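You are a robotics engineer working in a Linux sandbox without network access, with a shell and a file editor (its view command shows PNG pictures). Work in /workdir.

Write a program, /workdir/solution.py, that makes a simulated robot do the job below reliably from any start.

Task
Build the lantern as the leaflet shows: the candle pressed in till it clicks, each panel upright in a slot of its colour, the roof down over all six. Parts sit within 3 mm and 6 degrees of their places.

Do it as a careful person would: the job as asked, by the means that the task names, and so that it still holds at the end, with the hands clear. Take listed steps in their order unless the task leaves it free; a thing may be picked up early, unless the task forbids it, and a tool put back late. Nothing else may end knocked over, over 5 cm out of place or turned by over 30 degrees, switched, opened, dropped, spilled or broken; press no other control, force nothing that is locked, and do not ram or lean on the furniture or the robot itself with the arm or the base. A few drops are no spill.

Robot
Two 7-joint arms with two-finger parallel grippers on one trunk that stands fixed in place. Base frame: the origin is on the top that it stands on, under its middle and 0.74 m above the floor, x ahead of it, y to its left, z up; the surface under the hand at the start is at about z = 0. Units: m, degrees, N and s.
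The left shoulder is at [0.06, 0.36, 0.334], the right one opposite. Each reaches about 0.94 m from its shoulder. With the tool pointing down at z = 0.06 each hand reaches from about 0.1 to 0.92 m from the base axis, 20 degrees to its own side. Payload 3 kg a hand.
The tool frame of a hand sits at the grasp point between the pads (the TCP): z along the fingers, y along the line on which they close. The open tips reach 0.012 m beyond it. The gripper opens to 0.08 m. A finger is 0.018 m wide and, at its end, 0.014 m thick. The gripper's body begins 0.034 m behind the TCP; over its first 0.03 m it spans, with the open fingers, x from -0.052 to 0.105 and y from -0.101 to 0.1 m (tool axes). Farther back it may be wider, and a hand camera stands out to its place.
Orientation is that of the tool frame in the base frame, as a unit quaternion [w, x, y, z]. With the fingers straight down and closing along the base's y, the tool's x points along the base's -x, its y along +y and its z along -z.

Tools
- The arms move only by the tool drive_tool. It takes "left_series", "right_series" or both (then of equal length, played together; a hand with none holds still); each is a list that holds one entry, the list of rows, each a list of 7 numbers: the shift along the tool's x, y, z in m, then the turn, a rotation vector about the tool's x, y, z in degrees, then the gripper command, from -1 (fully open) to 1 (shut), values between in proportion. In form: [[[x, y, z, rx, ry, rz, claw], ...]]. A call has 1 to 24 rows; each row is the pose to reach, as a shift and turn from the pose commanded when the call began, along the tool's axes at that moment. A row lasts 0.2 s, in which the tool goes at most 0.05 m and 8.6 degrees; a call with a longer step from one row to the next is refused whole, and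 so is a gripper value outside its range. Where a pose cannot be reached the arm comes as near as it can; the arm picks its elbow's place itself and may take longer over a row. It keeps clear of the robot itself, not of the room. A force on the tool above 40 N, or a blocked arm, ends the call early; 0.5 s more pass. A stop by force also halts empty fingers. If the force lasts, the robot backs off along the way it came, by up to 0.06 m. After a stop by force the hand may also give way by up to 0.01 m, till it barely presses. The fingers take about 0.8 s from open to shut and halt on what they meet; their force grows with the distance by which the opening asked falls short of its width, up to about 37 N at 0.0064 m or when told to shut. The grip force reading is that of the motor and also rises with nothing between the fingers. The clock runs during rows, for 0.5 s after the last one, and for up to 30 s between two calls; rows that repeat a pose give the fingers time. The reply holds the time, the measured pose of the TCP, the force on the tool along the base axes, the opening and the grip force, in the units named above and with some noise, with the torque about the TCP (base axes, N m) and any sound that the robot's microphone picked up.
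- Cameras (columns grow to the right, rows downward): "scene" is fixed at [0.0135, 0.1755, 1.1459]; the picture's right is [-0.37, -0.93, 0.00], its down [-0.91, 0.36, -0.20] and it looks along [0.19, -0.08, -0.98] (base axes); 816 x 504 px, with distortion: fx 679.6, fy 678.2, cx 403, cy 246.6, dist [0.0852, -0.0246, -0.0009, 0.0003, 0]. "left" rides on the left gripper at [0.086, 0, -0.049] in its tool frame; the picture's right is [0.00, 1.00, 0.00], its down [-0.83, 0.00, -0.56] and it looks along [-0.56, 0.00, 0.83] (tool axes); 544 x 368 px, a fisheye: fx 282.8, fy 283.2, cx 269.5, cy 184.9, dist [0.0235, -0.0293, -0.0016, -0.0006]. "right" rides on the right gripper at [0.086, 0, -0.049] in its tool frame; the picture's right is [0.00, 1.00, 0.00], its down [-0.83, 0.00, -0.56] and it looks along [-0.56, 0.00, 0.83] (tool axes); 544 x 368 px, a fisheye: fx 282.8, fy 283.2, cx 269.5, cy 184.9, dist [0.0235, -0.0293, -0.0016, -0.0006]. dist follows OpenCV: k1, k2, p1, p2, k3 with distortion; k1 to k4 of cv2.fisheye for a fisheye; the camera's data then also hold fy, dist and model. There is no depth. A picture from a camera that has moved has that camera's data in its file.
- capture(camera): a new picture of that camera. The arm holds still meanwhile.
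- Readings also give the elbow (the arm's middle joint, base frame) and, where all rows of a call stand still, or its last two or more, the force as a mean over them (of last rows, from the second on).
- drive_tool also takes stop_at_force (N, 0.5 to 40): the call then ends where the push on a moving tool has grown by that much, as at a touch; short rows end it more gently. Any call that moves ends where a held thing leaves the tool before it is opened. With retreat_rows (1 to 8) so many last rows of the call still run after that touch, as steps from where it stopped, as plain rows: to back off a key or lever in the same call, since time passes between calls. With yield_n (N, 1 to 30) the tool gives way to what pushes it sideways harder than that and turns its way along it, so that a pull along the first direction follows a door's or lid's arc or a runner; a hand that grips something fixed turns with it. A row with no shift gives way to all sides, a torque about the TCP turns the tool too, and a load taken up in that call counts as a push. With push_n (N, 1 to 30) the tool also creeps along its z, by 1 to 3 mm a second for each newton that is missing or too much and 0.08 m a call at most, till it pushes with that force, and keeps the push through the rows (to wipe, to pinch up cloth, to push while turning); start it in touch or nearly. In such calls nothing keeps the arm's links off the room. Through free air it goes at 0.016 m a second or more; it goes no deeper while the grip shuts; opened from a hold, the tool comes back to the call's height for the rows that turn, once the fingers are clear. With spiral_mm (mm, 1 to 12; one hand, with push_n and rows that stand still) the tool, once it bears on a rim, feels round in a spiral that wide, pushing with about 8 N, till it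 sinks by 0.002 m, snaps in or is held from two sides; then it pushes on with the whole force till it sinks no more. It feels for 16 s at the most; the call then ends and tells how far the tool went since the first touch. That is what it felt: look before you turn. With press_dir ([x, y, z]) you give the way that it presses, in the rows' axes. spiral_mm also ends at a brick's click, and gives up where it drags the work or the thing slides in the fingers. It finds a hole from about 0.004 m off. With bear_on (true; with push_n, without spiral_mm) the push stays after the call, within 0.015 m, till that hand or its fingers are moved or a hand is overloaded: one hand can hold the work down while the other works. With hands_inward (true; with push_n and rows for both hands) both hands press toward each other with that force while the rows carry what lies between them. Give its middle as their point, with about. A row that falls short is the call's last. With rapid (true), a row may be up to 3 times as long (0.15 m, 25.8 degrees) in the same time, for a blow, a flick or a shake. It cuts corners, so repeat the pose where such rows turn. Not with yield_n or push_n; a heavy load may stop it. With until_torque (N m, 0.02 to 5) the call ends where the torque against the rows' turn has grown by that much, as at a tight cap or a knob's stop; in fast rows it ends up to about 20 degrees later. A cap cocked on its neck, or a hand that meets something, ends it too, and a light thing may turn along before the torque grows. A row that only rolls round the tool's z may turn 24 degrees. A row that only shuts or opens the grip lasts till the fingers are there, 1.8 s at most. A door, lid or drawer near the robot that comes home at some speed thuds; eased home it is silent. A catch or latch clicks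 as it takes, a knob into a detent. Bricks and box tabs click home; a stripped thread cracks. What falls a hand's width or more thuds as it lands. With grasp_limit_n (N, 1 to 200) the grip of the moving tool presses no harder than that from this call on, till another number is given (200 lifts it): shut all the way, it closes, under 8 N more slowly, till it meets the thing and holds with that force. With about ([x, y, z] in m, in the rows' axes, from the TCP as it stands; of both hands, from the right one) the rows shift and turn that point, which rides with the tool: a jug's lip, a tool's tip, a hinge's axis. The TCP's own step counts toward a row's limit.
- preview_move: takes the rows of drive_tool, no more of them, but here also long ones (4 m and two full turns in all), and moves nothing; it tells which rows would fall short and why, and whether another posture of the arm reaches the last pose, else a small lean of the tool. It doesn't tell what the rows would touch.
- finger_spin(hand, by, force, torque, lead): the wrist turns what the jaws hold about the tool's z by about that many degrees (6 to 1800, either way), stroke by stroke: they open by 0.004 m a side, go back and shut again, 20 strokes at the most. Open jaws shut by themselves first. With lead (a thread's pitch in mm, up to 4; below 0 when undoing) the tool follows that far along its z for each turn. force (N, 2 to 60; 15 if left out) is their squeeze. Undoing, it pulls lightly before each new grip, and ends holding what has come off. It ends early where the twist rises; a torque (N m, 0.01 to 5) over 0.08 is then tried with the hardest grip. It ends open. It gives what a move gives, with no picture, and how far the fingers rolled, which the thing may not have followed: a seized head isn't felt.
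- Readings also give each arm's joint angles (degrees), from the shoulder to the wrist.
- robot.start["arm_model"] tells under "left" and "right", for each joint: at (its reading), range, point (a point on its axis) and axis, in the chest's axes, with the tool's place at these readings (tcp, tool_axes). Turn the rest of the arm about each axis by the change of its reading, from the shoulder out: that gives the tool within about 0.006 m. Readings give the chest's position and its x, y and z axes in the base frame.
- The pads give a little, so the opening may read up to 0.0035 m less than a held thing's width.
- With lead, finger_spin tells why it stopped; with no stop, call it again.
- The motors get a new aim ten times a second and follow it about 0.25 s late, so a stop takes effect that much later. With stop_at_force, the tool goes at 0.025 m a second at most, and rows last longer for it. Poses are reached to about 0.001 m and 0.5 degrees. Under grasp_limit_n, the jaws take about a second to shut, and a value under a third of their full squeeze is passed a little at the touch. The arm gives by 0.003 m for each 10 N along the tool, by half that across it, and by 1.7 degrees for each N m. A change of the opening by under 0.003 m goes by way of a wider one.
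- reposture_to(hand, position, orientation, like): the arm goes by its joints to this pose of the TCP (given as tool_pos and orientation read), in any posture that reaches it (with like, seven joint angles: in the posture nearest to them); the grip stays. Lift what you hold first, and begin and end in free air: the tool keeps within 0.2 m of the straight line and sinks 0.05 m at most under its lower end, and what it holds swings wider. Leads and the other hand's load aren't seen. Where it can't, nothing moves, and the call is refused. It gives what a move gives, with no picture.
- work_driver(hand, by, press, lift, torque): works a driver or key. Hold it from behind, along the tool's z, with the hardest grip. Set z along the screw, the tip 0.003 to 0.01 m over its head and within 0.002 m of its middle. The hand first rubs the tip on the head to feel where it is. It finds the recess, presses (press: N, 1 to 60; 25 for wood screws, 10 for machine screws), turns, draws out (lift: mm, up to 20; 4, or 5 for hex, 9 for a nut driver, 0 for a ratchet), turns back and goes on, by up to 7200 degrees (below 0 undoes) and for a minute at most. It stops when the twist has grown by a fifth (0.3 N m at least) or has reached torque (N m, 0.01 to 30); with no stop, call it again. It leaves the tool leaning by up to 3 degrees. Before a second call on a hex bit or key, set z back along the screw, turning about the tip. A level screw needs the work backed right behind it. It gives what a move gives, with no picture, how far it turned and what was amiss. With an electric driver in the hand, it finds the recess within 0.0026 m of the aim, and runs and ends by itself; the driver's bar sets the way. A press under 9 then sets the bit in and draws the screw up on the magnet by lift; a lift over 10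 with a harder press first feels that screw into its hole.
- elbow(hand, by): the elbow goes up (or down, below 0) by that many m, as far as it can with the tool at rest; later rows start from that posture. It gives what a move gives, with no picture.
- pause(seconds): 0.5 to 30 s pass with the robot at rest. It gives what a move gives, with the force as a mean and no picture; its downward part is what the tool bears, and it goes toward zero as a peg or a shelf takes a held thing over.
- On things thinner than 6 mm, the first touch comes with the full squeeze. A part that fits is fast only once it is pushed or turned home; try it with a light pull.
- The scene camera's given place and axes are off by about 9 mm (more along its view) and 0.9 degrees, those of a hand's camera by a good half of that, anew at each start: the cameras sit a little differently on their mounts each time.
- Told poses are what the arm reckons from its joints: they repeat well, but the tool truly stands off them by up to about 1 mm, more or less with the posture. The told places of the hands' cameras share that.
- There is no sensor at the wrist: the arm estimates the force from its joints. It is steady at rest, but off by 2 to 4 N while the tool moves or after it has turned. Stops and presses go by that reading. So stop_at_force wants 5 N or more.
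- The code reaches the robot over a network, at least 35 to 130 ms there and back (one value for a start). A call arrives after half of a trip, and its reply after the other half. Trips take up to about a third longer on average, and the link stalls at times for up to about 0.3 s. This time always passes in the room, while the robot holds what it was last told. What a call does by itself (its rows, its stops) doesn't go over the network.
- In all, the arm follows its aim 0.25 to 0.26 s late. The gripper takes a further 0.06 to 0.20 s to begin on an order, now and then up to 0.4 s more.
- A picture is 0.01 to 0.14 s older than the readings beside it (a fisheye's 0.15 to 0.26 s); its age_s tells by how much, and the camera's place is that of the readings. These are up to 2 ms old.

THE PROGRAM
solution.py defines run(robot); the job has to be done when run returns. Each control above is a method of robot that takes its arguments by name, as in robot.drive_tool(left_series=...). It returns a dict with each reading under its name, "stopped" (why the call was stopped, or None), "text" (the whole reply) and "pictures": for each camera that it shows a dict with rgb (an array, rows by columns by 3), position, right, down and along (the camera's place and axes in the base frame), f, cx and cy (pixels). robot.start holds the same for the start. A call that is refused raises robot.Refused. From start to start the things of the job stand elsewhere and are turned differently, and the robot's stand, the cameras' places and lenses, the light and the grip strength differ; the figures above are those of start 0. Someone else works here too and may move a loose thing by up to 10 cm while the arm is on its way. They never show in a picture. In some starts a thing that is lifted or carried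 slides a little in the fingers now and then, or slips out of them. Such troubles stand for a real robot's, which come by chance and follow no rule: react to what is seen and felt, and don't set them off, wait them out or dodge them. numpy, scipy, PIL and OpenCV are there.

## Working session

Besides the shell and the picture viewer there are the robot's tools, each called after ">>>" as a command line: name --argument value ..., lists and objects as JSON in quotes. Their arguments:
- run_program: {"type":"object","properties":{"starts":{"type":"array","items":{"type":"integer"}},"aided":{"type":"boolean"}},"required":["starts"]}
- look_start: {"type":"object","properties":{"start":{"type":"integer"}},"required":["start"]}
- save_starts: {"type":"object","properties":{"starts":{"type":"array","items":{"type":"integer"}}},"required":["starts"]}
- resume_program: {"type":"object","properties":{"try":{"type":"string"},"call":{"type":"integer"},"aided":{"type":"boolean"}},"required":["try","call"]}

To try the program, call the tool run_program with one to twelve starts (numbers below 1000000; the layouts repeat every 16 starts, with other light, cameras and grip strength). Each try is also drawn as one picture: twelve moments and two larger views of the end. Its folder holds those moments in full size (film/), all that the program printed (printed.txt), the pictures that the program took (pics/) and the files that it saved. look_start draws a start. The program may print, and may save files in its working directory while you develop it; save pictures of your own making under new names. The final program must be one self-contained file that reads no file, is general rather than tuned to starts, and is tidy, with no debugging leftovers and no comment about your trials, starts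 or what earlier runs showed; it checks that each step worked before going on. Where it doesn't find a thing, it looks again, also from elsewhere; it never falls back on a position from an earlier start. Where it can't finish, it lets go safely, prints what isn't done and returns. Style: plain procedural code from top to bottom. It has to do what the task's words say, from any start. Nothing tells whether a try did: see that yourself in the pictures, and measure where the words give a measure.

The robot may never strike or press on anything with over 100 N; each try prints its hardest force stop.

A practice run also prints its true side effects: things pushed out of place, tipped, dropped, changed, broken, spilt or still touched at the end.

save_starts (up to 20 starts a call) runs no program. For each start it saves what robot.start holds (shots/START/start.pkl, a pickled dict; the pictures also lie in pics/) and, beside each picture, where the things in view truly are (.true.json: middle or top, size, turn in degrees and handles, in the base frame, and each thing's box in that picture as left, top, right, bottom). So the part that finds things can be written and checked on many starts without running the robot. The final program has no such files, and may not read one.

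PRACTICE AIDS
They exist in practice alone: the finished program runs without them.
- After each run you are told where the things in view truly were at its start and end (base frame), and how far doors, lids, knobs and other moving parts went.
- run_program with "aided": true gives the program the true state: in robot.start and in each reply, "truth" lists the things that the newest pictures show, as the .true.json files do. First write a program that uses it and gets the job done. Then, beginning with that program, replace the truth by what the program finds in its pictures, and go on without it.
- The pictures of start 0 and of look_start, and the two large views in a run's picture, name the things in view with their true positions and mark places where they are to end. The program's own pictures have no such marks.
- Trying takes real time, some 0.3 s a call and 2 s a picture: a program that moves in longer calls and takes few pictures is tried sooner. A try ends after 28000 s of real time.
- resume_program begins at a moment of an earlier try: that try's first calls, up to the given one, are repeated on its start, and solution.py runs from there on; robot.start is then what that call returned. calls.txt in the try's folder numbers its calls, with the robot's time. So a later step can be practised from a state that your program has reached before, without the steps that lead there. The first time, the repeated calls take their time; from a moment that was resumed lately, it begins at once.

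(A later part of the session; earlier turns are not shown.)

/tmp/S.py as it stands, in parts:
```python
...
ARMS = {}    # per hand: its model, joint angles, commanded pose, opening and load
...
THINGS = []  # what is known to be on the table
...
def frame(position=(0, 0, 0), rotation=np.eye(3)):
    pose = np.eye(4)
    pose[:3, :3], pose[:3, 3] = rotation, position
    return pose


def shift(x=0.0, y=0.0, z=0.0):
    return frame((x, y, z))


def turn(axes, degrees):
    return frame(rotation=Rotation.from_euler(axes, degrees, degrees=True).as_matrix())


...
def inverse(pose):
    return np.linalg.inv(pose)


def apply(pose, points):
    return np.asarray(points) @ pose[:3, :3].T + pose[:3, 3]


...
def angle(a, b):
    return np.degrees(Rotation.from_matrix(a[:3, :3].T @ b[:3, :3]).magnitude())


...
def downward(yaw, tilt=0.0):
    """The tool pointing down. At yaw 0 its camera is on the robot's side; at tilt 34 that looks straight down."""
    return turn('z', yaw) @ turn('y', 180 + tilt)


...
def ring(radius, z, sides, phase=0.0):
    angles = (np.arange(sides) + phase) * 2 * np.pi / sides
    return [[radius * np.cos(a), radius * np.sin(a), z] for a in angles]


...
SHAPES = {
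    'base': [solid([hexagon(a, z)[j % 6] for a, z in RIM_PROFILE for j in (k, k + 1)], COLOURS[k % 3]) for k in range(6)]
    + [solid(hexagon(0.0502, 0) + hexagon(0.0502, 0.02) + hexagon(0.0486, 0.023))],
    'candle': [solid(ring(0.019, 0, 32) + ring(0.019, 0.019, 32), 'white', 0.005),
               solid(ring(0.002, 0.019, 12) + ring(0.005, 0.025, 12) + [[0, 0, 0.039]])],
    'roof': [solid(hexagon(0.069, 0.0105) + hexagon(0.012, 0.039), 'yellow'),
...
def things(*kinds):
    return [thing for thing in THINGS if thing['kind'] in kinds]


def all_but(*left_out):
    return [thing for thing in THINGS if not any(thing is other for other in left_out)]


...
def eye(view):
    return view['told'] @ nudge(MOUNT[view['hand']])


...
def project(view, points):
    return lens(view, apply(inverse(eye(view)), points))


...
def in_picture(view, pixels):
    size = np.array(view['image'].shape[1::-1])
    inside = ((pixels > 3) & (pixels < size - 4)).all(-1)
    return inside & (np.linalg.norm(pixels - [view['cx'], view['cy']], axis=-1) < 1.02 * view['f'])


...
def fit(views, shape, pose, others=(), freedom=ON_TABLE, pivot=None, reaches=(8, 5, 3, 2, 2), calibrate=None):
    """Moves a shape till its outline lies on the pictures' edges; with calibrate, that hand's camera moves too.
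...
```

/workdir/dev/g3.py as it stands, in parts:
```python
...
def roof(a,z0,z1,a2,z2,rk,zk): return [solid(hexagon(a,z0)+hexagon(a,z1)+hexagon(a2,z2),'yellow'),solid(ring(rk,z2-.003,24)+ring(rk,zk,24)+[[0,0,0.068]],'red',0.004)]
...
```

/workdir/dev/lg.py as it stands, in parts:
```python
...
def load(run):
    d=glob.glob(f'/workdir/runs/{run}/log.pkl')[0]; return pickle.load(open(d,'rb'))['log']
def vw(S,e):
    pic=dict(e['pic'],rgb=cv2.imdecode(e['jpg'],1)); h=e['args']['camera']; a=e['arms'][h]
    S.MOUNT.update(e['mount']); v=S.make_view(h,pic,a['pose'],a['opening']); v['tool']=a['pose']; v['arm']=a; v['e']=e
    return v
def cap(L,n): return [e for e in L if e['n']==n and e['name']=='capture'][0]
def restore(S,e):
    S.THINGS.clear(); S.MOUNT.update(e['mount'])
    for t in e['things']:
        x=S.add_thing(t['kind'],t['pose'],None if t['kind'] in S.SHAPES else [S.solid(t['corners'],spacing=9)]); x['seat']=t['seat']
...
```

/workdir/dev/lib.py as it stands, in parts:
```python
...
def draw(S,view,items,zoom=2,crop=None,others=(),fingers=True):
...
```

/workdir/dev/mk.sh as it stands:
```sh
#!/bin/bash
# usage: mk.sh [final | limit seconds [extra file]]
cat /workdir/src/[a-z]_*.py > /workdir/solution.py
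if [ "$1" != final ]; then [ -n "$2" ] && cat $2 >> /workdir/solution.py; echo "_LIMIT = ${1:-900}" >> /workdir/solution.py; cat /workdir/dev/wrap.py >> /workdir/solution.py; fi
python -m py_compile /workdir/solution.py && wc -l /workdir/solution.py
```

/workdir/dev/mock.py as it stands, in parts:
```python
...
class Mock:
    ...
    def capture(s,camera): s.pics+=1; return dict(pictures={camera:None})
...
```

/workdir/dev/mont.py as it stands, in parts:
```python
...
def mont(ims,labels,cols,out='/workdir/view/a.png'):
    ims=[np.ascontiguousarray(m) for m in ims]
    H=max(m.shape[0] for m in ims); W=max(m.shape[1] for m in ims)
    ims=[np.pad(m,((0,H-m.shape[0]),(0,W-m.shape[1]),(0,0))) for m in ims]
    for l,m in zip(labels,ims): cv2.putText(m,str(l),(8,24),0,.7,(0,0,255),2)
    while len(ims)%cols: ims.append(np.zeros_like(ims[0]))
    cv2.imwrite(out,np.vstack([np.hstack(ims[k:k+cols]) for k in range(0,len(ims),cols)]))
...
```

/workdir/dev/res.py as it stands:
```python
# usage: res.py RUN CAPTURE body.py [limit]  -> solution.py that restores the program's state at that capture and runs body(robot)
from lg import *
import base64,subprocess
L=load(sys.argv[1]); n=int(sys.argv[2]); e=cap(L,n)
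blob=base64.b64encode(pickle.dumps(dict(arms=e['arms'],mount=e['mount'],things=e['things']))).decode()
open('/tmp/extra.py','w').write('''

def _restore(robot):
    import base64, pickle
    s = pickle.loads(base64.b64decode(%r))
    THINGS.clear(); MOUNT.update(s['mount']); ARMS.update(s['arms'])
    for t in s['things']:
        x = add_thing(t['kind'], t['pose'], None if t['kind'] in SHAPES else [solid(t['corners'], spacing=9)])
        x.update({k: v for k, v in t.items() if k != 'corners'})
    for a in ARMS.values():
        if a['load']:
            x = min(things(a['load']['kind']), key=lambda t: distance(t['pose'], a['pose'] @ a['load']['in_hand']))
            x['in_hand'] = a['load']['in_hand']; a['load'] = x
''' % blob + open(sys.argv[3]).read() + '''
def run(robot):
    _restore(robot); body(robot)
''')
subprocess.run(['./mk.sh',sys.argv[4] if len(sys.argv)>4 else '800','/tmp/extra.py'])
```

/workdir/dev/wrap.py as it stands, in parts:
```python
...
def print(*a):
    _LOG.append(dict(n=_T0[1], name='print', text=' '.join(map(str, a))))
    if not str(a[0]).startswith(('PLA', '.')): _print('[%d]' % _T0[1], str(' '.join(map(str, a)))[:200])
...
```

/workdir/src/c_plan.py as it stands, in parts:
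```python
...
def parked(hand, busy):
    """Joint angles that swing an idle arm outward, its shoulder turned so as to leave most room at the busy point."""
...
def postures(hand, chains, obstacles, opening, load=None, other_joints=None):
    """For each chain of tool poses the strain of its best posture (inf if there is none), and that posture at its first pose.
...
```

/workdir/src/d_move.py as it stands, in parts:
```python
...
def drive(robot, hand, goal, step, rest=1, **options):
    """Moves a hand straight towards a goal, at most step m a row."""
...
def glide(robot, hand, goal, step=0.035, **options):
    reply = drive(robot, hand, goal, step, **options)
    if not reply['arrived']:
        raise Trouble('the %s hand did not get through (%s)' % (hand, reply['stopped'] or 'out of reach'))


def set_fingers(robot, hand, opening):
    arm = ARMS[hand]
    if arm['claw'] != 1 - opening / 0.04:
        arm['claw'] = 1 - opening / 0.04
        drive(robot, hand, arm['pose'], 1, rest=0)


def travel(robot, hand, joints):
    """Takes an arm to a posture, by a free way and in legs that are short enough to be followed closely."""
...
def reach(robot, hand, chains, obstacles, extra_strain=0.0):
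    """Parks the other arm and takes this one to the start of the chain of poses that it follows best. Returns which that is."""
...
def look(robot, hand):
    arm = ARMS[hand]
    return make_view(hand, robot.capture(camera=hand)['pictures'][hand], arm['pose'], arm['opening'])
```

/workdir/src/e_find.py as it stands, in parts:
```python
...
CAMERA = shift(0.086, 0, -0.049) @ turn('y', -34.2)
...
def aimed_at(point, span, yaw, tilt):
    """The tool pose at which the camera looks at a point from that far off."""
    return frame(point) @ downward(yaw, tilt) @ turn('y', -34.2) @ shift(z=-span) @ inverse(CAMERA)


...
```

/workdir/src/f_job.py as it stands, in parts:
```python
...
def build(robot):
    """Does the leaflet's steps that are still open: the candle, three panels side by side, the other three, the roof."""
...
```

```bash
cd /workdir/dev; cat ../runs/010_start3/printed.txt | head -8; python lg.py 010_start3 0 30 | cut -c1-170; python lg.py 010_start3 pics 3 1 8 15 22 29 57 99 134 155
```

```text
[5] T 0 0 0 ih [0.3 0. ] base [ 343.4 -218.9] 161.6 off [-0.4 -0.3  0.5] [ 0.3  0.9 -0.1] [ 0.1  0.6 -0.1] z -0.1 [-1.3, -0.6, 1.1]
[12] T 0.5 0 0 ih [ 0.5 -0.1] base [ 342.7 -218.3] 161.6 off [ 0.3 -0.3 -0.2] [ 0.4 -0.4 -0.2] [0.1 1.  0.1] z -0.3 [-1.5, 0.2, 2.4]
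[19] T -0.5 0 0 ih [ 0.6 -0.2] base [ 342.4 -218.5] 161.8 off [-0.9  0.3 -0.1] [-0.9 -0.8 -0.1] [-0.8  0.4 -0.1] z 0.0 [0.6, 1.2, 1.7]
[26] T 1 0 0 ih [ 1.1 -0.3] base [ 342.6 -217.3] 161.8 off [ 1.   0.4 -0.1] [ 1.9 -0.3  0.2] [-0.2  0.4  0.2] z 15.2 [1.0, 1.2, 1.5]
[33] T -1 0 0 ih [ 1.1 -0.4] base [ 342.6 -217.4] 162.1 off [-1.2  0.6  0.1] [-1.  -0.2  0.1] [-2.4  0.  -0. ] z 13.9 [1.6, -0.8, 1.7]
[40] T 1.5 0 0 ih [ 1.9 -0.7] base [ 342.5 -216.9] 162.2 off [ 0.  -0.2  0.2] [ 2.2 -0.2 -0.3] [-0.1  0.4  0.2] z 12.8 [-1.4, -1.2, 1.0]
[47] T -1.5 0 0 ih [ 0.5 -1.1] base [ 342.7 -216.5] 162.3 off [-0.6  0.9 -0. ] [-1.3 -0.5 -0. ] [-2.4  0.1 -0. ] z 11.3 [-0.4, 0.5, -0.6]
[54] T 2 0 0 ih [ 0.7 -1.8] base [ 342.7 -215.5] 162.7 off [ 2.7 -0.2  0.2] [ 1.9 -0.2  0.2] [-0.8  1.7  0.2] z 10.9 [-1.9, -0.1, 0.6]
1 capture left
1    fit ['pink'] [ 367.8 -142.9   50.7] 161.5 d [ 0.3 -0.  -0. ] [ 0. -0.  0.] [0.7]
1    fit ['base'] [ 343.4 -218.9   -0. ] 161.6 d [-0.9 -0.7 -0. ] [-0.  -0.  -0.1] [0.74]
2 drive l [0.36, -0.1701, 0.1429] F [-0.5, 1.9, -0.6] op 0.0036 t 219.3  
3 drive l [0.3604, -0.1691, 0.1346] F [-0.8, 2.5, 0.1] op 0.0036 t 220.2  
4 drive l [0.3604, -0.1704, 0.1311] F [-0.1, 3.0, 0.2] op 0.0036 t 221.2  
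5 drive l [0.3598, -0.1702, 0.1129] F [-1.3, -0.6, 1.1] op 0.0036 t 224.0 stopped in row 11 (left hand): the force on the tool changed by as much as was asked; the comman
5    >> T 0 0 0 ih [0.3 0. ] base [ 343.4 -218.9] 161.6 off [-0.4 -0.3  0.5] [ 0.3  0.9 -0.1] [ 0.1  0.6 -0.1] z -0.1 [-1.3, -0.6, 1.1]
6 drive l [0.3593, -0.1689, 0.1422] F [-0.4, -0.6, -1.9] op 0.0036 t 225.6  
7 drive l [0.3681, -0.1436, 0.1581] F [-1.2, -0.9, -1.3] op 0.0036 t 226.7  
8 capture left
8    fit ['pink'] [ 367.6 -143.5   51.1] 161.4 d [0.5 0.1 0. ] [ 0. -0.  0.] [0.67]
8    fit ['base'] [ 342.7 -218.3   -0. ] 161.6 d [ 0.8 -0.4 -0. ] [-0. -0. -0.] [0.71]
9 drive l [0.3595, -0.1686, 0.1428] F [-1.2, 0.1, -1.2] op 0.0036 t 228.1  
10 drive l [0.3595, -0.1687, 0.1345] F [-0.3, -1.3, -2.0] op 0.0036 t 229.0  
11 drive l [0.3594, -0.1685, 0.1315] F [0.1, -1.0, -1.0] op 0.0036 t 230.0  
12 drive l [0.3591, -0.1695, 0.1127] F [-1.5, 0.2, 2.4] op 0.0036 t 232.7 stopped in row 11 (left hand): the force on the tool changed by as much as was asked; the comman
12    >> T 0.5 0 0 ih [ 0.5 -0.1] base [ 342.7 -218.3] 161.6 off [ 0.3 -0.3 -0.2] [ 0.4 -0.4 -0.2] [0.1 1.  0.1] z -0.3 [-1.5, 0.2, 2.4]
13 drive l [0.3589, -0.1686, 0.1426] F [-0.6, -0.1, -0.4] op 0.0036 t 234.2  
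14 drive l [0.367, -0.1431, 0.158] F [-0.4, 0.0, 0.3] op 0.0036 t 235.4  
15 capture left
15    fit ['pink'] [ 366.5 -143.4   51. ] 161.7 d [0.6 0.2 0. ] [ 0. -0.  0.] [0.67]
15    fit ['base'] [ 342.4 -218.5   -0. ] 161.8 d [ 0.3  0.3 -0. ] [-0.  -0.   0.2] [0.69]
16 drive l [0.36, -0.1691, 0.143] F [-1.6, 0.6, -0.6] op 0.0036 t 236.5  
17 drive l [0.3599, -0.1689, 0.1335] F [-1.3, -0.1, 1.0] op 0.0036 t 237.5  
18 drive l [0.3603, -0.169, 0.1324] F [-1.3, -0.5, 0.5] op 0.0036 t 238.5  
19 drive l [0.3597, -0.1699, 0.113] F [0.6, 1.2, 1.7] op 0.0036 t 241.2 stopped in row 11 (left hand): the force on the tool changed by as much as was asked; the commande
19    >> T -0.5 0 0 ih [ 0.6 -0.2] base [ 342.4 -218.5] 161.8 off [-0.9  0.3 -0.1] [-0.9 -0.8 -0.1] [-0.8  0.4 -0.1] z 0.0 [0.6, 1.2, 1.7]
20 drive l [0.3595, -0.1692, 0.1428] F [-0.7, 0.4, -1.6] op 0.0036 t 242.6  
21 drive l [0.3684, -0.1432, 0.157] F [1.6, -0.9, -1.1] op 0.0036 t 243.7  
22 capture left
22    fit ['pink'] [ 367.5 -143.4   50. ] 161.7 d [1.1 0.3 0. ] [ 0. -0.  0.] [0.63]
22    fit ['base'] [ 342.6 -217.3   -0. ] 161.8 d [ 0.2 -1.2  0. ] [ 0.  -0.   0.1] [0.73]
23 drive l [0.3587, -0.1674, 0.1435] F [0.9, 0.4, -2.5] op 0.0036 t 245.0  
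24 drive l [0.3589, -0.1674, 0.1338] F [0.2, -0.6, -2.2] op 0.0036 t 246.0  
25 drive l [0.3588, -0.1672, 0.1316] F [0.0, -0.6, -1.1] op 0.0036 t 247.0  
26 drive l [0.3606, -0.1685, 0.1282] F [1.0, 1.2, 1.5] op 0.0036 t 248.7 stopped in row 6 (left hand): the force on the tool changed by as much as was asked; the commande
26    >> T 1 0 0 ih [ 1.1 -0.3] base [ 342.6 -217.3] 161.8 off [ 1.   0.4 -0.1] [ 1.9 -0.3  0.2] [-0.2  0.4  0.2] z 15.2 [1.0, 1.2, 1.5]
27 drive l [0.3588, -0.1677, 0.1428] F [0.2, 1.2, -0.6] op 0.0036 t 249.9  
28 drive l [0.368, -0.1424, 0.1577] F [1.1, 1.1, -0.2] op 0.0036 t 251.0  
29 capture left
29    fit ['pink'] [ 367.3 -142.3   50.7] 161.6 d [ 1.1  0.4 -0. ] [ 0. -0.  0.] [0.63]
29    fit ['base'] [ 342.6 -217.4   -0. ] 162.1 d [-0.1  0.1 -0. ] [-0.  -0.   0.2] [0.71]
30 drive l [0.3609, -0.1678, 0.1438] F [0.5, 0.9, 0.1] op 0.0036 t 252.1  
```

View /workdir/view/a.png

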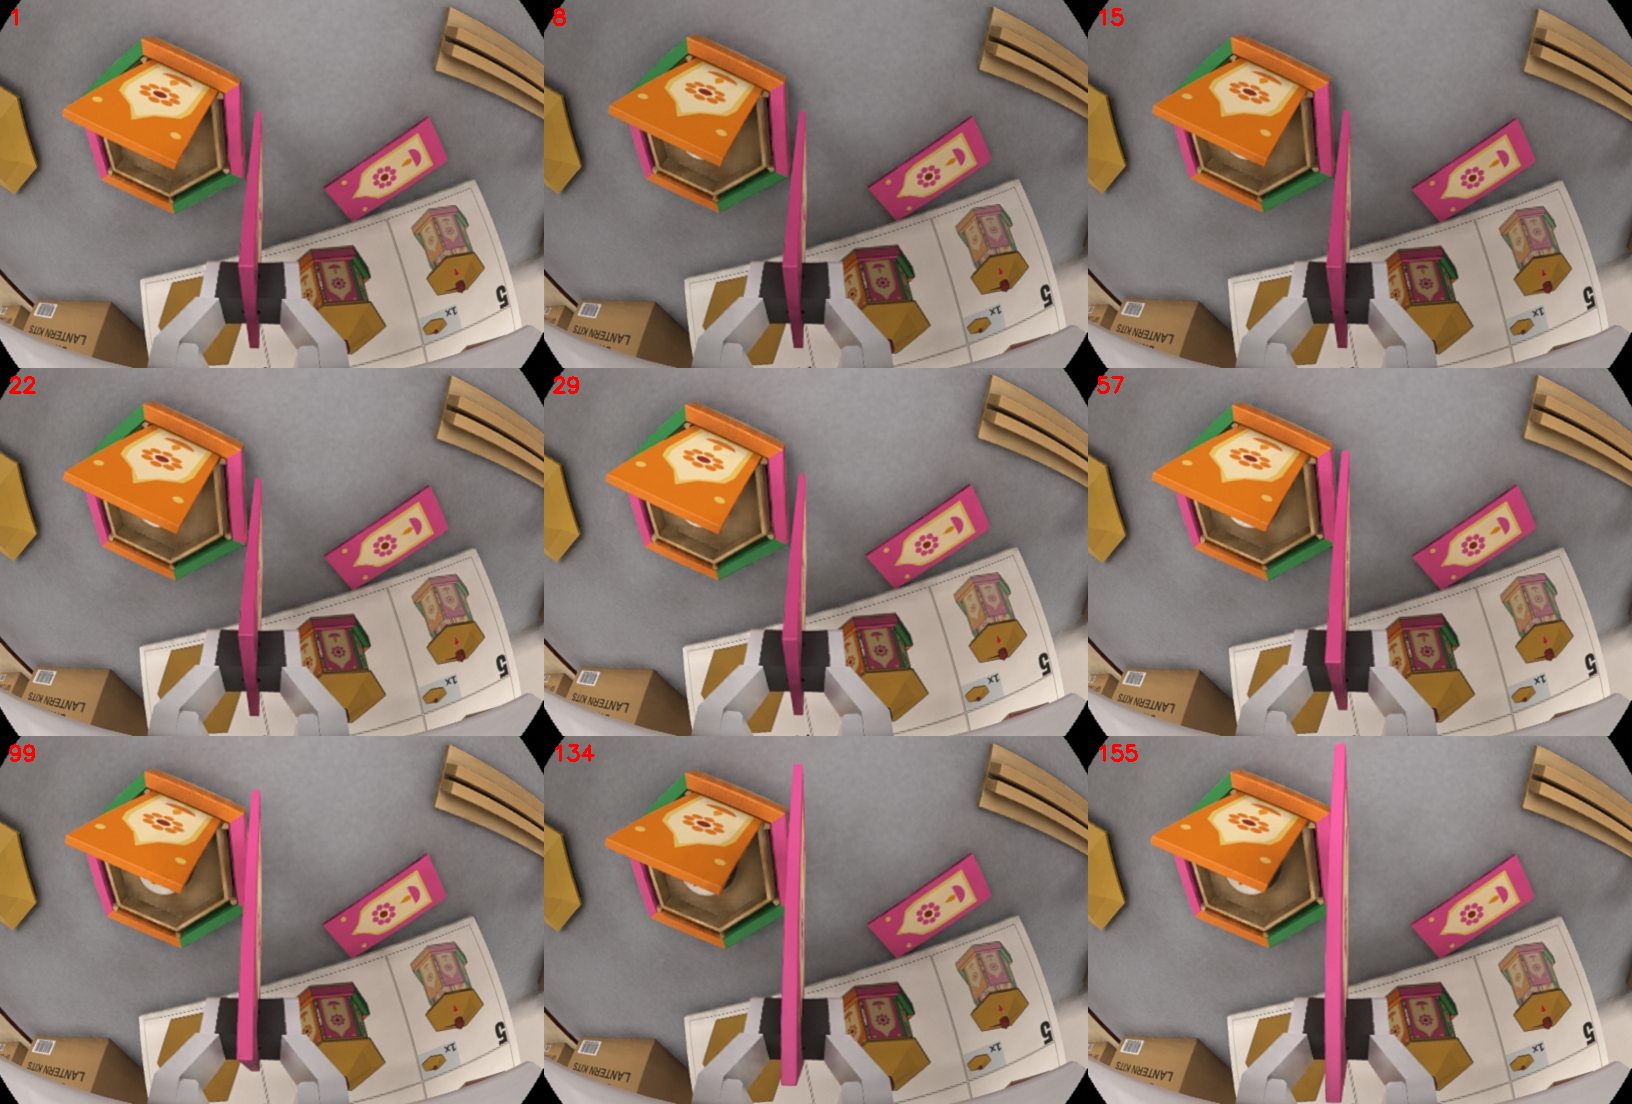

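```bash
cd /workdir/dev; python lg.py 007_start3 20 50 | grep -E "capture|fit \['base" | cut -c1-150; cat > x2.py <<'E'
def body(robot):
    hand='left'; arm=ARMS[hand]; base=things('base')[0]
    for tilt,out,z in ((0,.09,.018),(-25,.085,.03),(-45,.08,.035),(-45,.03,.045)):
        chains=[]
        for k in range(12):
            T=base['pose']@turn('z',30*k)@shift(out,0,z)@downward(0,tilt)
            chains.append([shift(z=.1)@T,T])
        k=reach(robot,hand,chains,THINGS,np.array([0,3]*6))
        glide(robot,hand,chains[k][1],.02,rest=3)
        look(robot,hand)
        glide(robot,hand,chains[k][0])
E
grep -n "capture" ../runs/007_start3/calls.txt | head -16
```

```text
20 capture right
22 capture right
24 capture right
26 capture right
28 capture right
28    fit ['base'] [ 342.7 -218.1   -0. ] 161.0 d [-0.1 -2.  -0. ] [-0.  0. -1.] [0.66 0.59 0.65 0.66 0.65 0.8 ]
33 capture left
35 capture left
38 capture left
38    fit ['base'] [ 342.8 -218.2   -0. ] 161.0 d [-0.2  0.1 -0. ] [ 0. -0.  0.] [0.83 0.72 0.52 0.79 0.75 0.84]
38    fit ['base'] [ 342.7 -218.2   -0. ] 160.9 d [ 0.1  0.  -0. ] [ 0.   0.  -0.1] [0.8  0.76 0.85 0.65 0.64 0.81]
46 capture right
49 capture right
7:7 10.6 s capture
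10:10 14.0 s capture
12:12 16.4 s capture
17:17 25.1 s capture
20:20 27.9 s capture
22:22 30.3 s capture
24:24 35.0 s capture
26:26 40.2 s capture
28:28 44.4 s capture
33:33 55.2 s capture
35:35 59.6 s capture
38:38 67.0 s capture
46:46 86.9 s capture
49:49 90.5 s capture
55:55 98.2 s capture
62:62 105.3 s capture
```

```bash
cd /workdir/dev; python res.py 007_start3 38 x2.py
```

```text
1044 /workdir/solution.py
```

>>> resume_program --try "007_start3" --call 38

```text
start 3: the program crashed; ended at 74 s after 5 calls; force stops 0; side effects: none; picture: runs/011_start3/film.png
truly, at the start (base frame, m): lantern base middle [0.343, -0.218, 0.012], turned -19.0 degrees; pink panel middle [0.205, -0.001, 0.064], turned -95.0 degrees; orange panel middle [0.22, 0.171, 0.064], turned -95.0 degrees; green panel middle [0.428, 0.209, 0.064], turned -116.0 degrees; pink panel middle [0.39, 0.132, 0.064], turned -116.0 degrees; orange panel middle [0.352, 0.054, 0.064], turned -116.0 degrees; green panel middle [0.213, 0.085, 0.064], turned -95.0 degrees; lantern roof middle [0.256, -0.431, 0.034], turned 99.0 degrees; battery candle middle [0.442, -0.395, 0.02], turned -163.0 degrees; candle carton middle [0.64, 0.335, 0.035], turned -84.0 degrees; leaflet middle [0.596, -0.15, 0.133], turned -86.0 degrees; panel holder middle [0.39, 0.132, 0.012], turned -116.0 degrees; lantern kit carton middle [0.63, -0.595, 0.075], turned -94.0 degrees
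truly, at the end (base frame, m): lantern base middle [0.343, -0.218, 0.012], turned -19.0 degrees; pink panel middle [0.205, -0.001, 0.064], turned -95.0 degrees; orange panel middle [0.22, 0.171, 0.064], turned -95.0 degrees; green panel middle [0.428, 0.209, 0.064], turned -116.0 degrees; pink panel middle [0.39, 0.132, 0.064], turned -116.0 degrees; orange panel middle [0.352, 0.054, 0.064], turned -116.0 degrees; green panel middle [0.213, 0.085, 0.064], turned -95.0 degrees; lantern roof middle [0.256, -0.431, 0.034], turned 99.0 degrees; battery candle middle [0.442, -0.395, 0.02], turned -163.0 degrees; panel holder middle [0.213, 0.085, 0.012], turned -95.0 degrees; leaflet middle [0.596, -0.15, 0.133], turned -86.0 degrees; panel holder middle [0.39, 0.132, 0.012], turned -116.0 degrees; lantern kit carton middle [0.63, -0.595, 0.075], turned -94.0 degrees
calls 5 wall 4 began 08:26:06 built 0
Traceback (most recent call last):
  File "solution.py", line 1039, in run
    _run(_Spy(robot))
    ~~~~^^^^^^^^^^^^^
  File "solution.py", line 995, in run
    _restore(robot); body(robot)
                     ~~~~^^^^^^^
  File "solution.py", line 989, in body
    k=reach(robot,hand,chains,THINGS,np.array([0,3]*6))
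  File "solution.py", line 638, in reach
    raise Trouble('the %s hand cannot get where it is needed' % hand)
<run_path>.Trouble: the left hand cannot get where it is needed
```

```bash
cd /workdir/dev; cat > d3.py <<'E'
from lg import *
S=build('ab'); L=load('011_start3'); e=[e for e in L if e['name']=='capture'][0]; v=vw(S,e); restore(S,e)
B=S.things('base')[0]; P,sh=S.fit([v],B['shape'],B['pose']); print(sh, S.apply(np.linalg.inv(P),S.eye(v)[:3,3]))
ims=[]
for k in range(6):
    c=S.apply(P@S.turn('z',60*k),[.0603,0,.021]); u=S.project(v,c)
    if not S.in_picture(v,u): continue
    Z=12; M=np.array([[Z,0,270-Z*u[0]],[0,Z,270-Z*u[1]]]); im=cv2.warpAffine(np.clip(v['image'][:,:,::-1]*1.3,0,255).astype(np.uint8),M,(540,540),flags=cv2.INTER_CUBIC)
    for z,col in ((.023,(255,0,0)),(.02,(0,255,255))):
        for p in S.project(v,S.apply(P@S.turn('z',60*k)@S.shift(.0603),S.ring(.003,z,20))): cv2.circle(im,tuple((M@[*p,1]).round().astype(int)),1,col,-1)
    ims.append(im); print(k,np.linalg.norm(c-S.eye(v)[:3,3]))
mont(ims,range(6),3)
E
python d3.py
```

```text
[0.083] [ 0.006 -0.003  0.068]
0 0.07151831053417598
1 0.07624824475778864
5 0.0719483465784416
```

View /workdir/view/a.png

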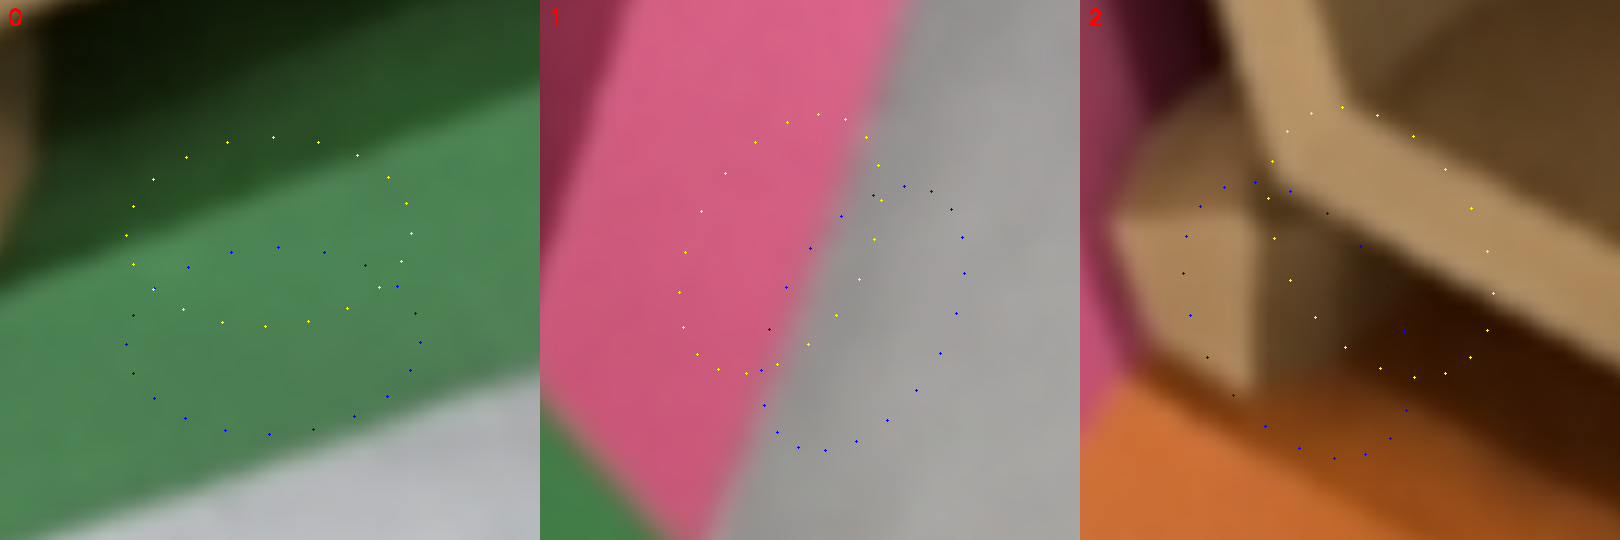

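```bash
cd /workdir/dev; cat > d3.py <<'E'
from lg import *
S=build('ab'); L=load('011_start3'); e=[e for e in L if e['name']=='capture'][0]; v=vw(S,e); restore(S,e)
B=S.things('base')[0]; print(B['pose'])
P,sh=S.fit([v],B['shape'],B['pose'],reaches=(30,20,14,9,5,3,3),freedom=np.array([.01,.01,.002,.01,.01,.1])); print(P,sh, S.apply(np.linalg.inv(P),S.eye(v)[:3,3]))
cv2.imwrite('/workdir/view/a.png',draw(S,v,[(B['shape'],P)],zoom=3,fingers=False))
E
python d3.py; python lg.py 011_start3 0 9
```

```text
[[-0.945 -0.326 -0.     0.343]
 [ 0.326 -0.945 -0.    -0.218]
 [-0.    -0.     1.    -0.   ]
 [ 0.     0.     0.     1.   ]]
[[-0.946 -0.324 -0.004  0.346]
 [ 0.324 -0.946 -0.001 -0.213]
 [-0.003 -0.002  1.    -0.006]
 [ 0.     0.     0.     1.   ]] [0.765] [0.004 0.005 0.074]
1 repos r [0.2188, -0.7126, 0.1206] F [1.3, -1.5, -1.7] op 0.08 t 68.4  
2 repos l [0.2572, -0.1892, 0.1177] F [-1.2, -0.5, 1.9] op 0.08 t 70.3  
3 drive l [0.2582, -0.188, 0.0184] F [-0.9, -1.1, 1.5] op 0.08 t 72.5  
4 capture left
5 drive l [0.2574, -0.1884, 0.118] F [-0.8, -1.9, -0.2] op 0.08 t 74.0  
```

View /workdir/view/a.png

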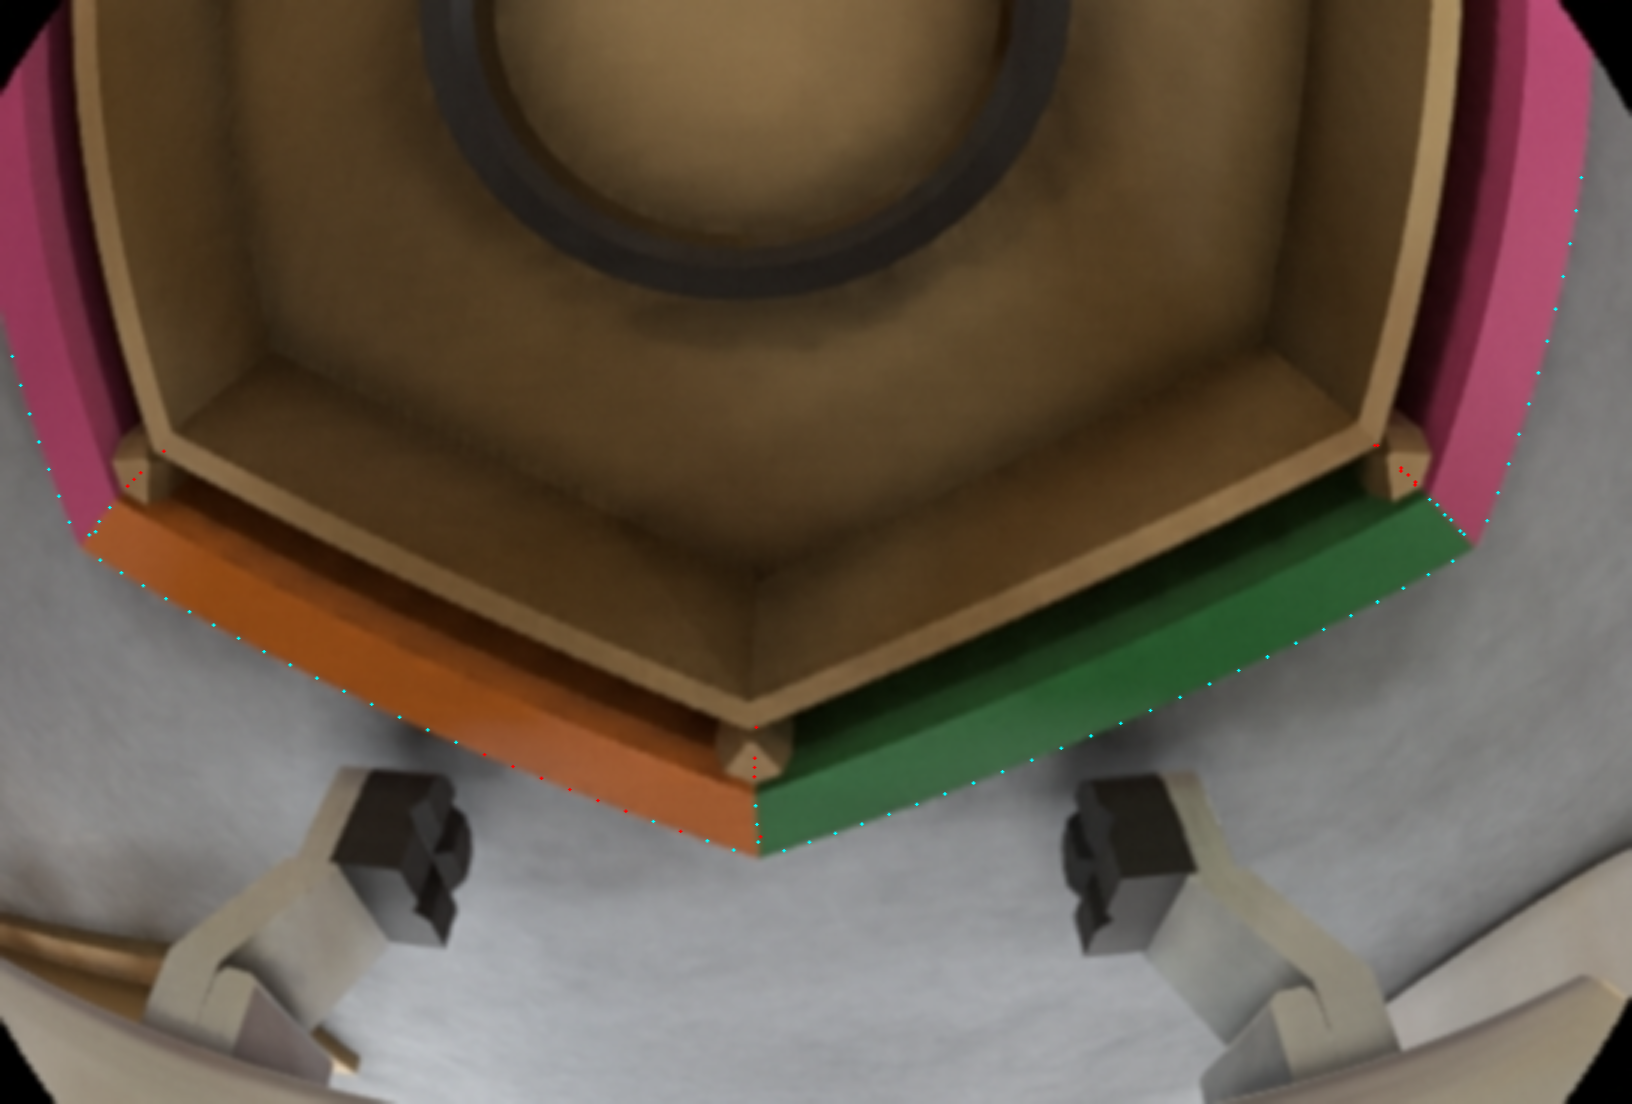

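```bash
cd /workdir/dev; python lg.py 007_start2 205 235 | cut -c1-170; cat > d1.py <<'E'
from lg import *
S=build('ab'); L=load('007_start2'); ims=[]; ns=[e['n'] for e in L if e['name']=='capture' and e['n']>205][:4]
for n in ns:
    e=cap(L,n); v=vw(S,e); fits=[f for f in L if f['n']==n and f['name']=='fit']; restore(S,e)
    ims.append(draw(S,v,[(S.SHAPES[f['kind'][0]],f['pose']) for f in fits],zoom=1.6))
mont(ims,ns,2)
E
python d1.py
```

```text
205 repos r [0.4729, -0.5319, 0.2213] F [0.7, -1.9, -0.7] op 0.0154 t 305.1  
206 repos r [0.2166, -0.7128, 0.121] F [1.2, -1.8, -0.4] op 0.0154 t 307.0  
207 repos l [0.5396, 0.5147, 0.339] F [2.4, -0.5, 0.1] op 0.0455 t 310.6  
208 repos l [0.4993, 0.0031, 0.2897] F [0.6, -0.5, 0.0] op 0.0455 t 313.2  
209 repos l [0.1802, -0.2294, 0.1976] F [1.9, 0.5, 1.0] op 0.0455 t 315.6  
210 drive l [0.1798, -0.2293, 0.0983] F [0.1, -0.5, 1.0] op 0.0455 t 317.2  
211 capture left
211    fit ['roof'] [ 179.9 -229.5    0. ] 2.0 d [-0.2 -0.1  0. ] [-0.  -0.   0.2] [0.64]
212 drive l [0.1798, -0.2291, 0.083] F [0.9, -0.2, 1.3] op 0.0455 t 318.4  
213 drive l [0.1804, -0.2295, 0.0532] F [0.2, -0.3, 0.4] op 0.0455 t 320.6  
214 capture left
215 drive l [0.1804, -0.2295, 0.0534] F [0.5, -0.7, -0.2] op 0.0211 t 322.6  
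216 drive l [0.18, -0.2286, 0.0826] F [0.9, -0.3, -2.3] op 0.0211 t 324.0  
217 drive l [0.1802, -0.229, 0.1974] F [0.1, 0.7, -2.8] op 0.0211 t 325.6  
218 repos l [0.4356, 0.0158, 0.2091] F [0.2, -0.8, -1.4] op 0.0211 t 328.2  
219 drive l [0.4356, 0.0158, 0.2091] F [-0.1, -0.4, -1.2] op 0.0211 t 330.2  
220 capture left
220    fit ['roof'] [435.6  16.2 156.7] 15.8 d [0.1 0.3 0.6] [ 0.4 -0.2  0.1] [0.34]
220    fit ['base'] [248.4  -1.8  -0. ] 75.0 d [ 1.4 -1.  -0. ] [ 0.  -0.  -0.8] [0.57]
221 drive l [0.249, -0.0015, 0.1939] F [-0.1, -1.2, -1.8] op 0.0211 t 333.0  
222 drive l [0.2487, -0.0011, 0.1751] F [-0.1, 0.4, -2.3] op 0.0211 t 334.2  
223 drive l [0.2485, -0.0018, 0.1667] F [-0.8, -0.4, 0.7] op 0.0211 t 335.9 stopped in row 5 (left hand): the force on the tool changed by as much as was asked; the comma
224 drive l [0.2485, -0.0015, 0.1935] F [0.2, -1.1, -0.4] op 0.0211 t 337.1  
225 drive l [0.4383, 0.0151, 0.2088] F [0.0, -1.0, -0.3] op 0.0211 t 339.3  
226 capture left
226    fit ['roof'] [437.8  15.2 156.9] 15.0 d [-0.3  0.6  0.5] [ 0.5 -0.1 -0.1] [0.3]
226    >> the roof is not to be made out in the fingers
227 drive l [0.4378, 0.0155, 0.3496] F [0.6, -0.3, 0.3] op 0.0211 t 341.0  
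228 drive r [0.2174, -0.7127, 0.3499] F [1.4, -1.4, -1.4] op 0.0154 t 343.0  
```

View /workdir/view/a.png

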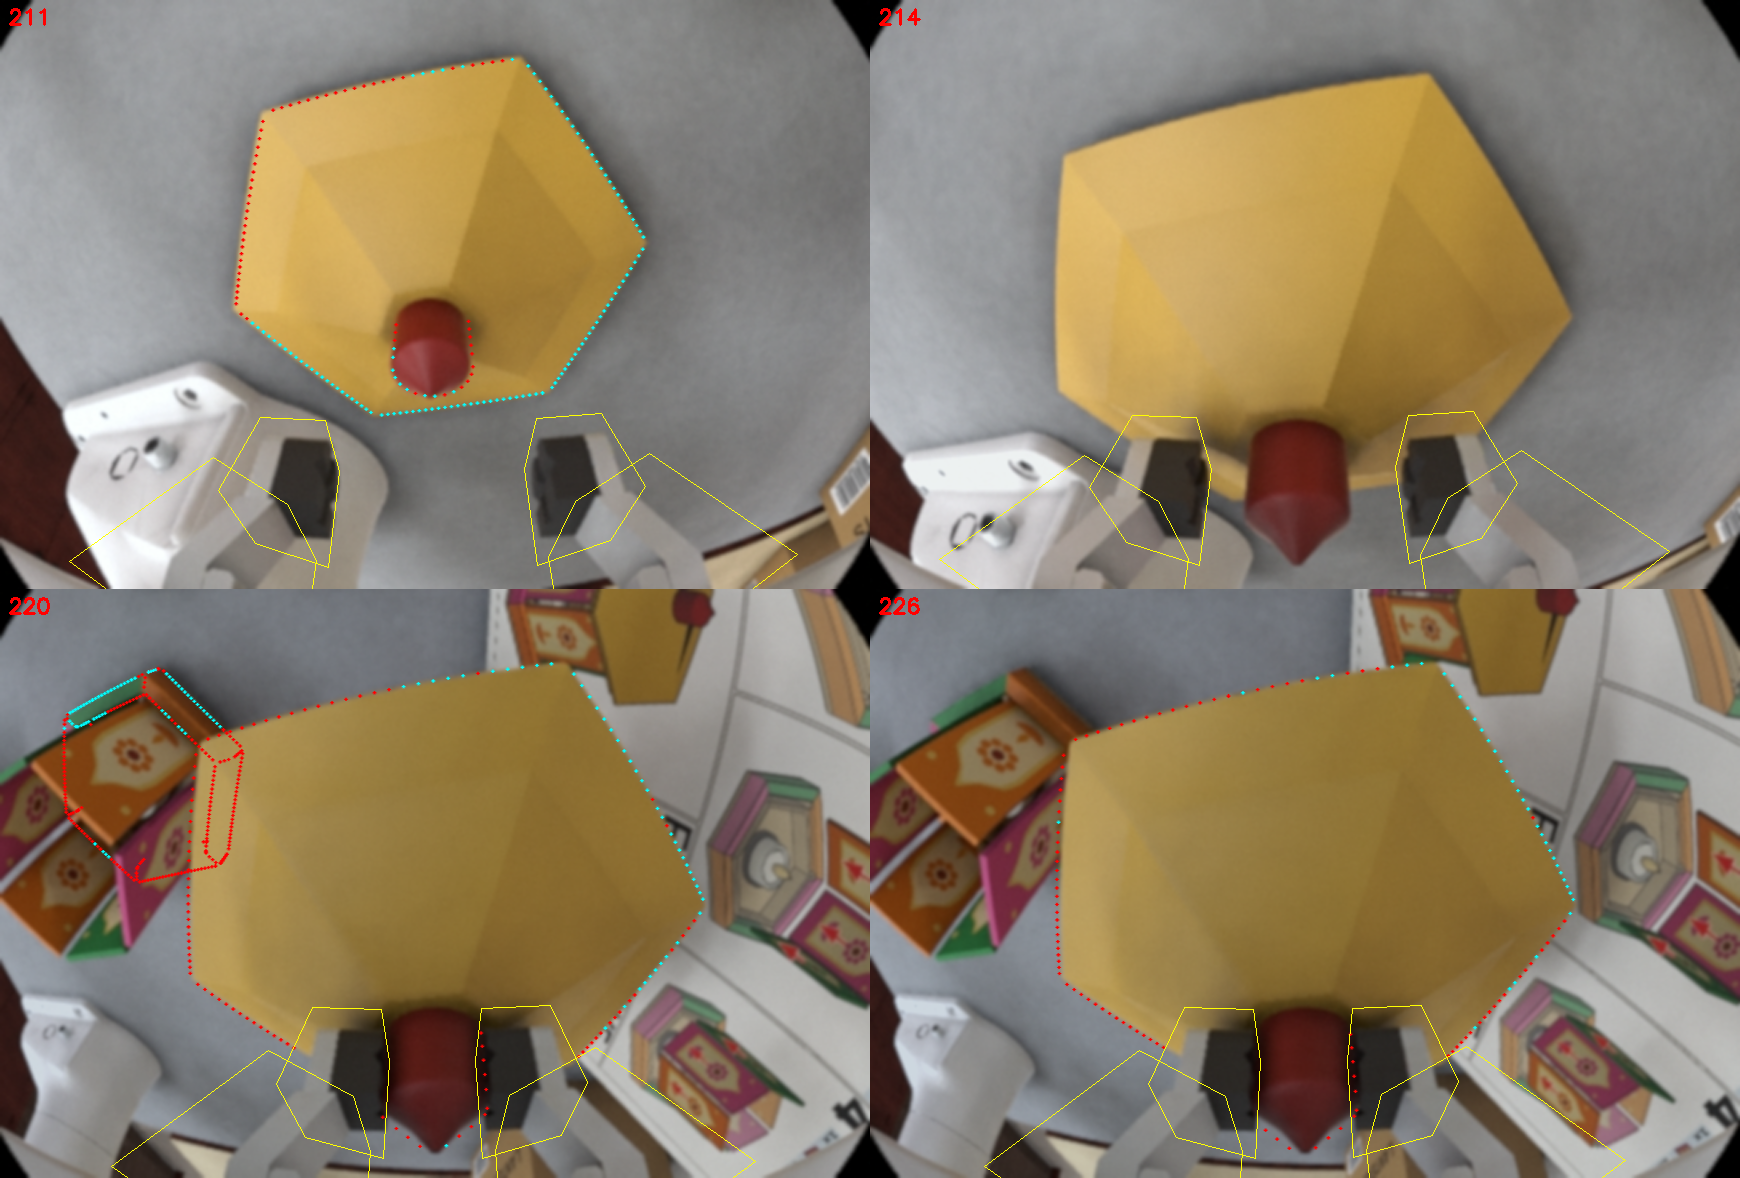

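```bash
cd /workdir/dev; cat > x3.py <<'E'
def body(robot):
    hand='left'; arm=ARMS[hand]; roof=arm['load']; base=things('base')[0]; home=arm['pose']; q=arm['joints']
    opts=[frame((.33,.08,.36))@turn('x',-60)@downward(y) for y in range(0,360,30)]
    k=reach(robot,hand,[[o] for o in opts],all_but(roof))
    c=apply(roof['pose'],[0,0,0.005]); n=-roof['pose'][:3,2]; print('n',n)
    for tilt in (-75,-100):
        opts=[frame(c)@turn('x',-tilt)@turn('y',180)@turn('z',y)@shift(z=-.2)@inverse(CAMERA) for y in range(0,360,30)]
        s,j=postures('right',[[o] for o in opts],THINGS,ARMS['right']['opening'],None,arm['joints'])
        print(s.round(1))
        if np.isfinite(s.min()):
            travel(robot,'right',j[s.argmin()]); look(robot,'right')
    travel(robot,'right',parked('right',base['pose'][:3,3]))
    travel(robot,hand,q)
    seat=min([shift(z=.111)@turn('z',y) for y in range(0,360,60)],key=lambda s:angle(base['pose']@s,roof['pose']))
    at=base['pose']@seat@inverse(roof['in_hand'])
    glide(robot,hand,shift(z=.03)@at,.02); glide(robot,hand,shift(z=.012)@at)
    for f in (7,15):
        drive(robot,hand,shift(z=-.012)@at,.003,stop_at_force=f); print('z',arm['pose'][2,3],(arm['pose']@roof['in_hand'])[2,3])
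        print(robot.capture(camera=hand)['truth'] and '')
    arm['load']=None
    set_fingers(robot,hand,.046); glide(robot,hand,shift(z=.05)@at); look(robot,hand)
    opts=[aimed_at(apply(base['pose'],[0,0,.11]),.2,y,t) for y in range(0,360,30) for t in (-30,-40)]
    roof['pose']=base['pose']@seat
    reach(robot,hand,[[o] for o in opts],THINGS); look(robot,hand)
E
python res.py 007_start2 220 x3.py
```

```text
1057 /workdir/solution.py
```

>>> resume_program --try "007_start2" --call 220 --aided true

```text
start 2: the program ran to its end; ended at 361 s after 21 calls; force stops 0; side effects: none; picture: runs/012_start2/film.png
truly, at the start (base frame, m): lantern base middle [0.247, -0.003, 0.012], turned -104.0 degrees; pink panel middle [0.277, 0.166, 0.064], turned -93.0 degrees; orange panel middle [0.286, 0.338, 0.064], turned -93.0 degrees; green panel middle [0.388, 0.345, 0.064], turned -90.0 degrees; pink panel middle [0.388, 0.259, 0.064], turned -90.0 degrees; orange panel middle [0.389, 0.173, 0.064], turned -90.0 degrees; green panel middle [0.282, 0.252, 0.064], turned -93.0 degrees; lantern roof middle [0.179, -0.23, 0.034], turned -178.0 degrees; battery candle middle [0.395, 0.01, 0.02], turned -23.0 degrees; leaflet middle [0.555, 0.096, 0.133], turned -87.0 degrees; candle carton middle [0.64, 0.485, 0.035], turned -84.0 degrees; panel holder middle [0.388, 0.259, 0.012], turned -90.0 degrees; panel holder middle [0.282, 0.252, 0.012], turned -93.0 degrees
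truly, at the end (base frame, m): lantern base middle [0.247, -0.003, 0.012], turned -104.0 degrees; pink panel middle [0.298, -0.016, 0.064], turned -104.0 degrees; orange panel middle [0.284, 0.035, 0.064], turned -44.0 degrees; green panel middle [0.233, 0.047, 0.064], turned -164.0 degrees; orange panel middle [0.211, -0.041, 0.064], turned 136.0 degrees; green panel middle [0.262, -0.053, 0.064], turned -164.0 degrees; lantern roof middle [0.247, -0.004, 0.147], turned -164.0 degrees; battery candle middle [0.247, -0.003, 0.026], turned -38.0 degrees; leaflet middle [0.555, 0.096, 0.133], turned -87.0 degrees; saffron box middle [0.2, -0.945, 0.01], turned -82.0 degrees; cardamom box middle [0.32, -0.965, 0.01], turned -96.0 degrees; panel holder middle [0.281, 0.252, 0.012], turned -93.0 degrees; panel holder middle [0.389, 0.259, 0.012], turned -89.0 degrees
[1] n [-0.00333669 -0.86587389 -0.5002512 ]
[1] [ 1.4  1.9  2.4  5.   8.7  inf 11.5  4.2  2.2  0.5  0.7  1. ]
[4] [ 1.7  inf  5.3  inf 11.5  inf  inf  inf  5.8  2.6  1.2  1.5]
[12] z 0.1667 0.11370021185869025
[13] 
[14] z 0.1667 0.113700212050468
[15] 
calls 21 wall 26 began 08:30:59 built 7
```

```bash
cd /workdir/dev; python - <<'E'
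from lg import *
L=load('012_start2'); ns=[e['n'] for e in L if e['name']=='capture']; print(ns)
for n in ns: print(n,[{k:v for k,v in t.items() if k not in ('box','size')} for t in cap(L,n)['reply']['truth'] if 'roof' in t['name']])
ns=[ns[k] for k in (0,1,4,5)]
mont([cv2.resize(cv2.imdecode(cap(L,n)['jpg'],1)[:,:,::-1],None,fx=1.6,fy=1.6,interpolation=cv2.INTER_CUBIC) for n in ns],ns,2)
E
```

```text
[4, 6, 13, 15, 18, 21]
4 [{'name': 'lantern roof', 'centre': [0.329, 0.062, 0.35], 'yaw': -126.0, 'tilt': 60, 'foot_top_z': [0.248, 0.452]}]
6 [{'name': 'lantern roof', 'centre': [0.329, 0.062, 0.35], 'yaw': -126.0, 'tilt': 60, 'foot_top_z': [0.248, 0.452]}]
13 [{'name': 'lantern roof', 'centre': [0.247, -0.004, 0.147], 'yaw': -165.0, 'tilt': 0, 'foot_top_z': [0.113, 0.181]}]
15 [{'name': 'lantern roof', 'centre': [0.247, -0.004, 0.147], 'yaw': -164.0, 'tilt': 0, 'foot_top_z': [0.113, 0.181]}]
18 [{'name': 'lantern roof', 'centre': [0.247, -0.004, 0.147], 'yaw': -164.0, 'tilt': 0, 'foot_top_z': [0.113, 0.181]}]
21 [{'name': 'lantern roof', 'centre': [0.247, -0.004, 0.147], 'yaw': -164.0, 'tilt': 0, 'foot_top_z': [0.113, 0.181]}]
```

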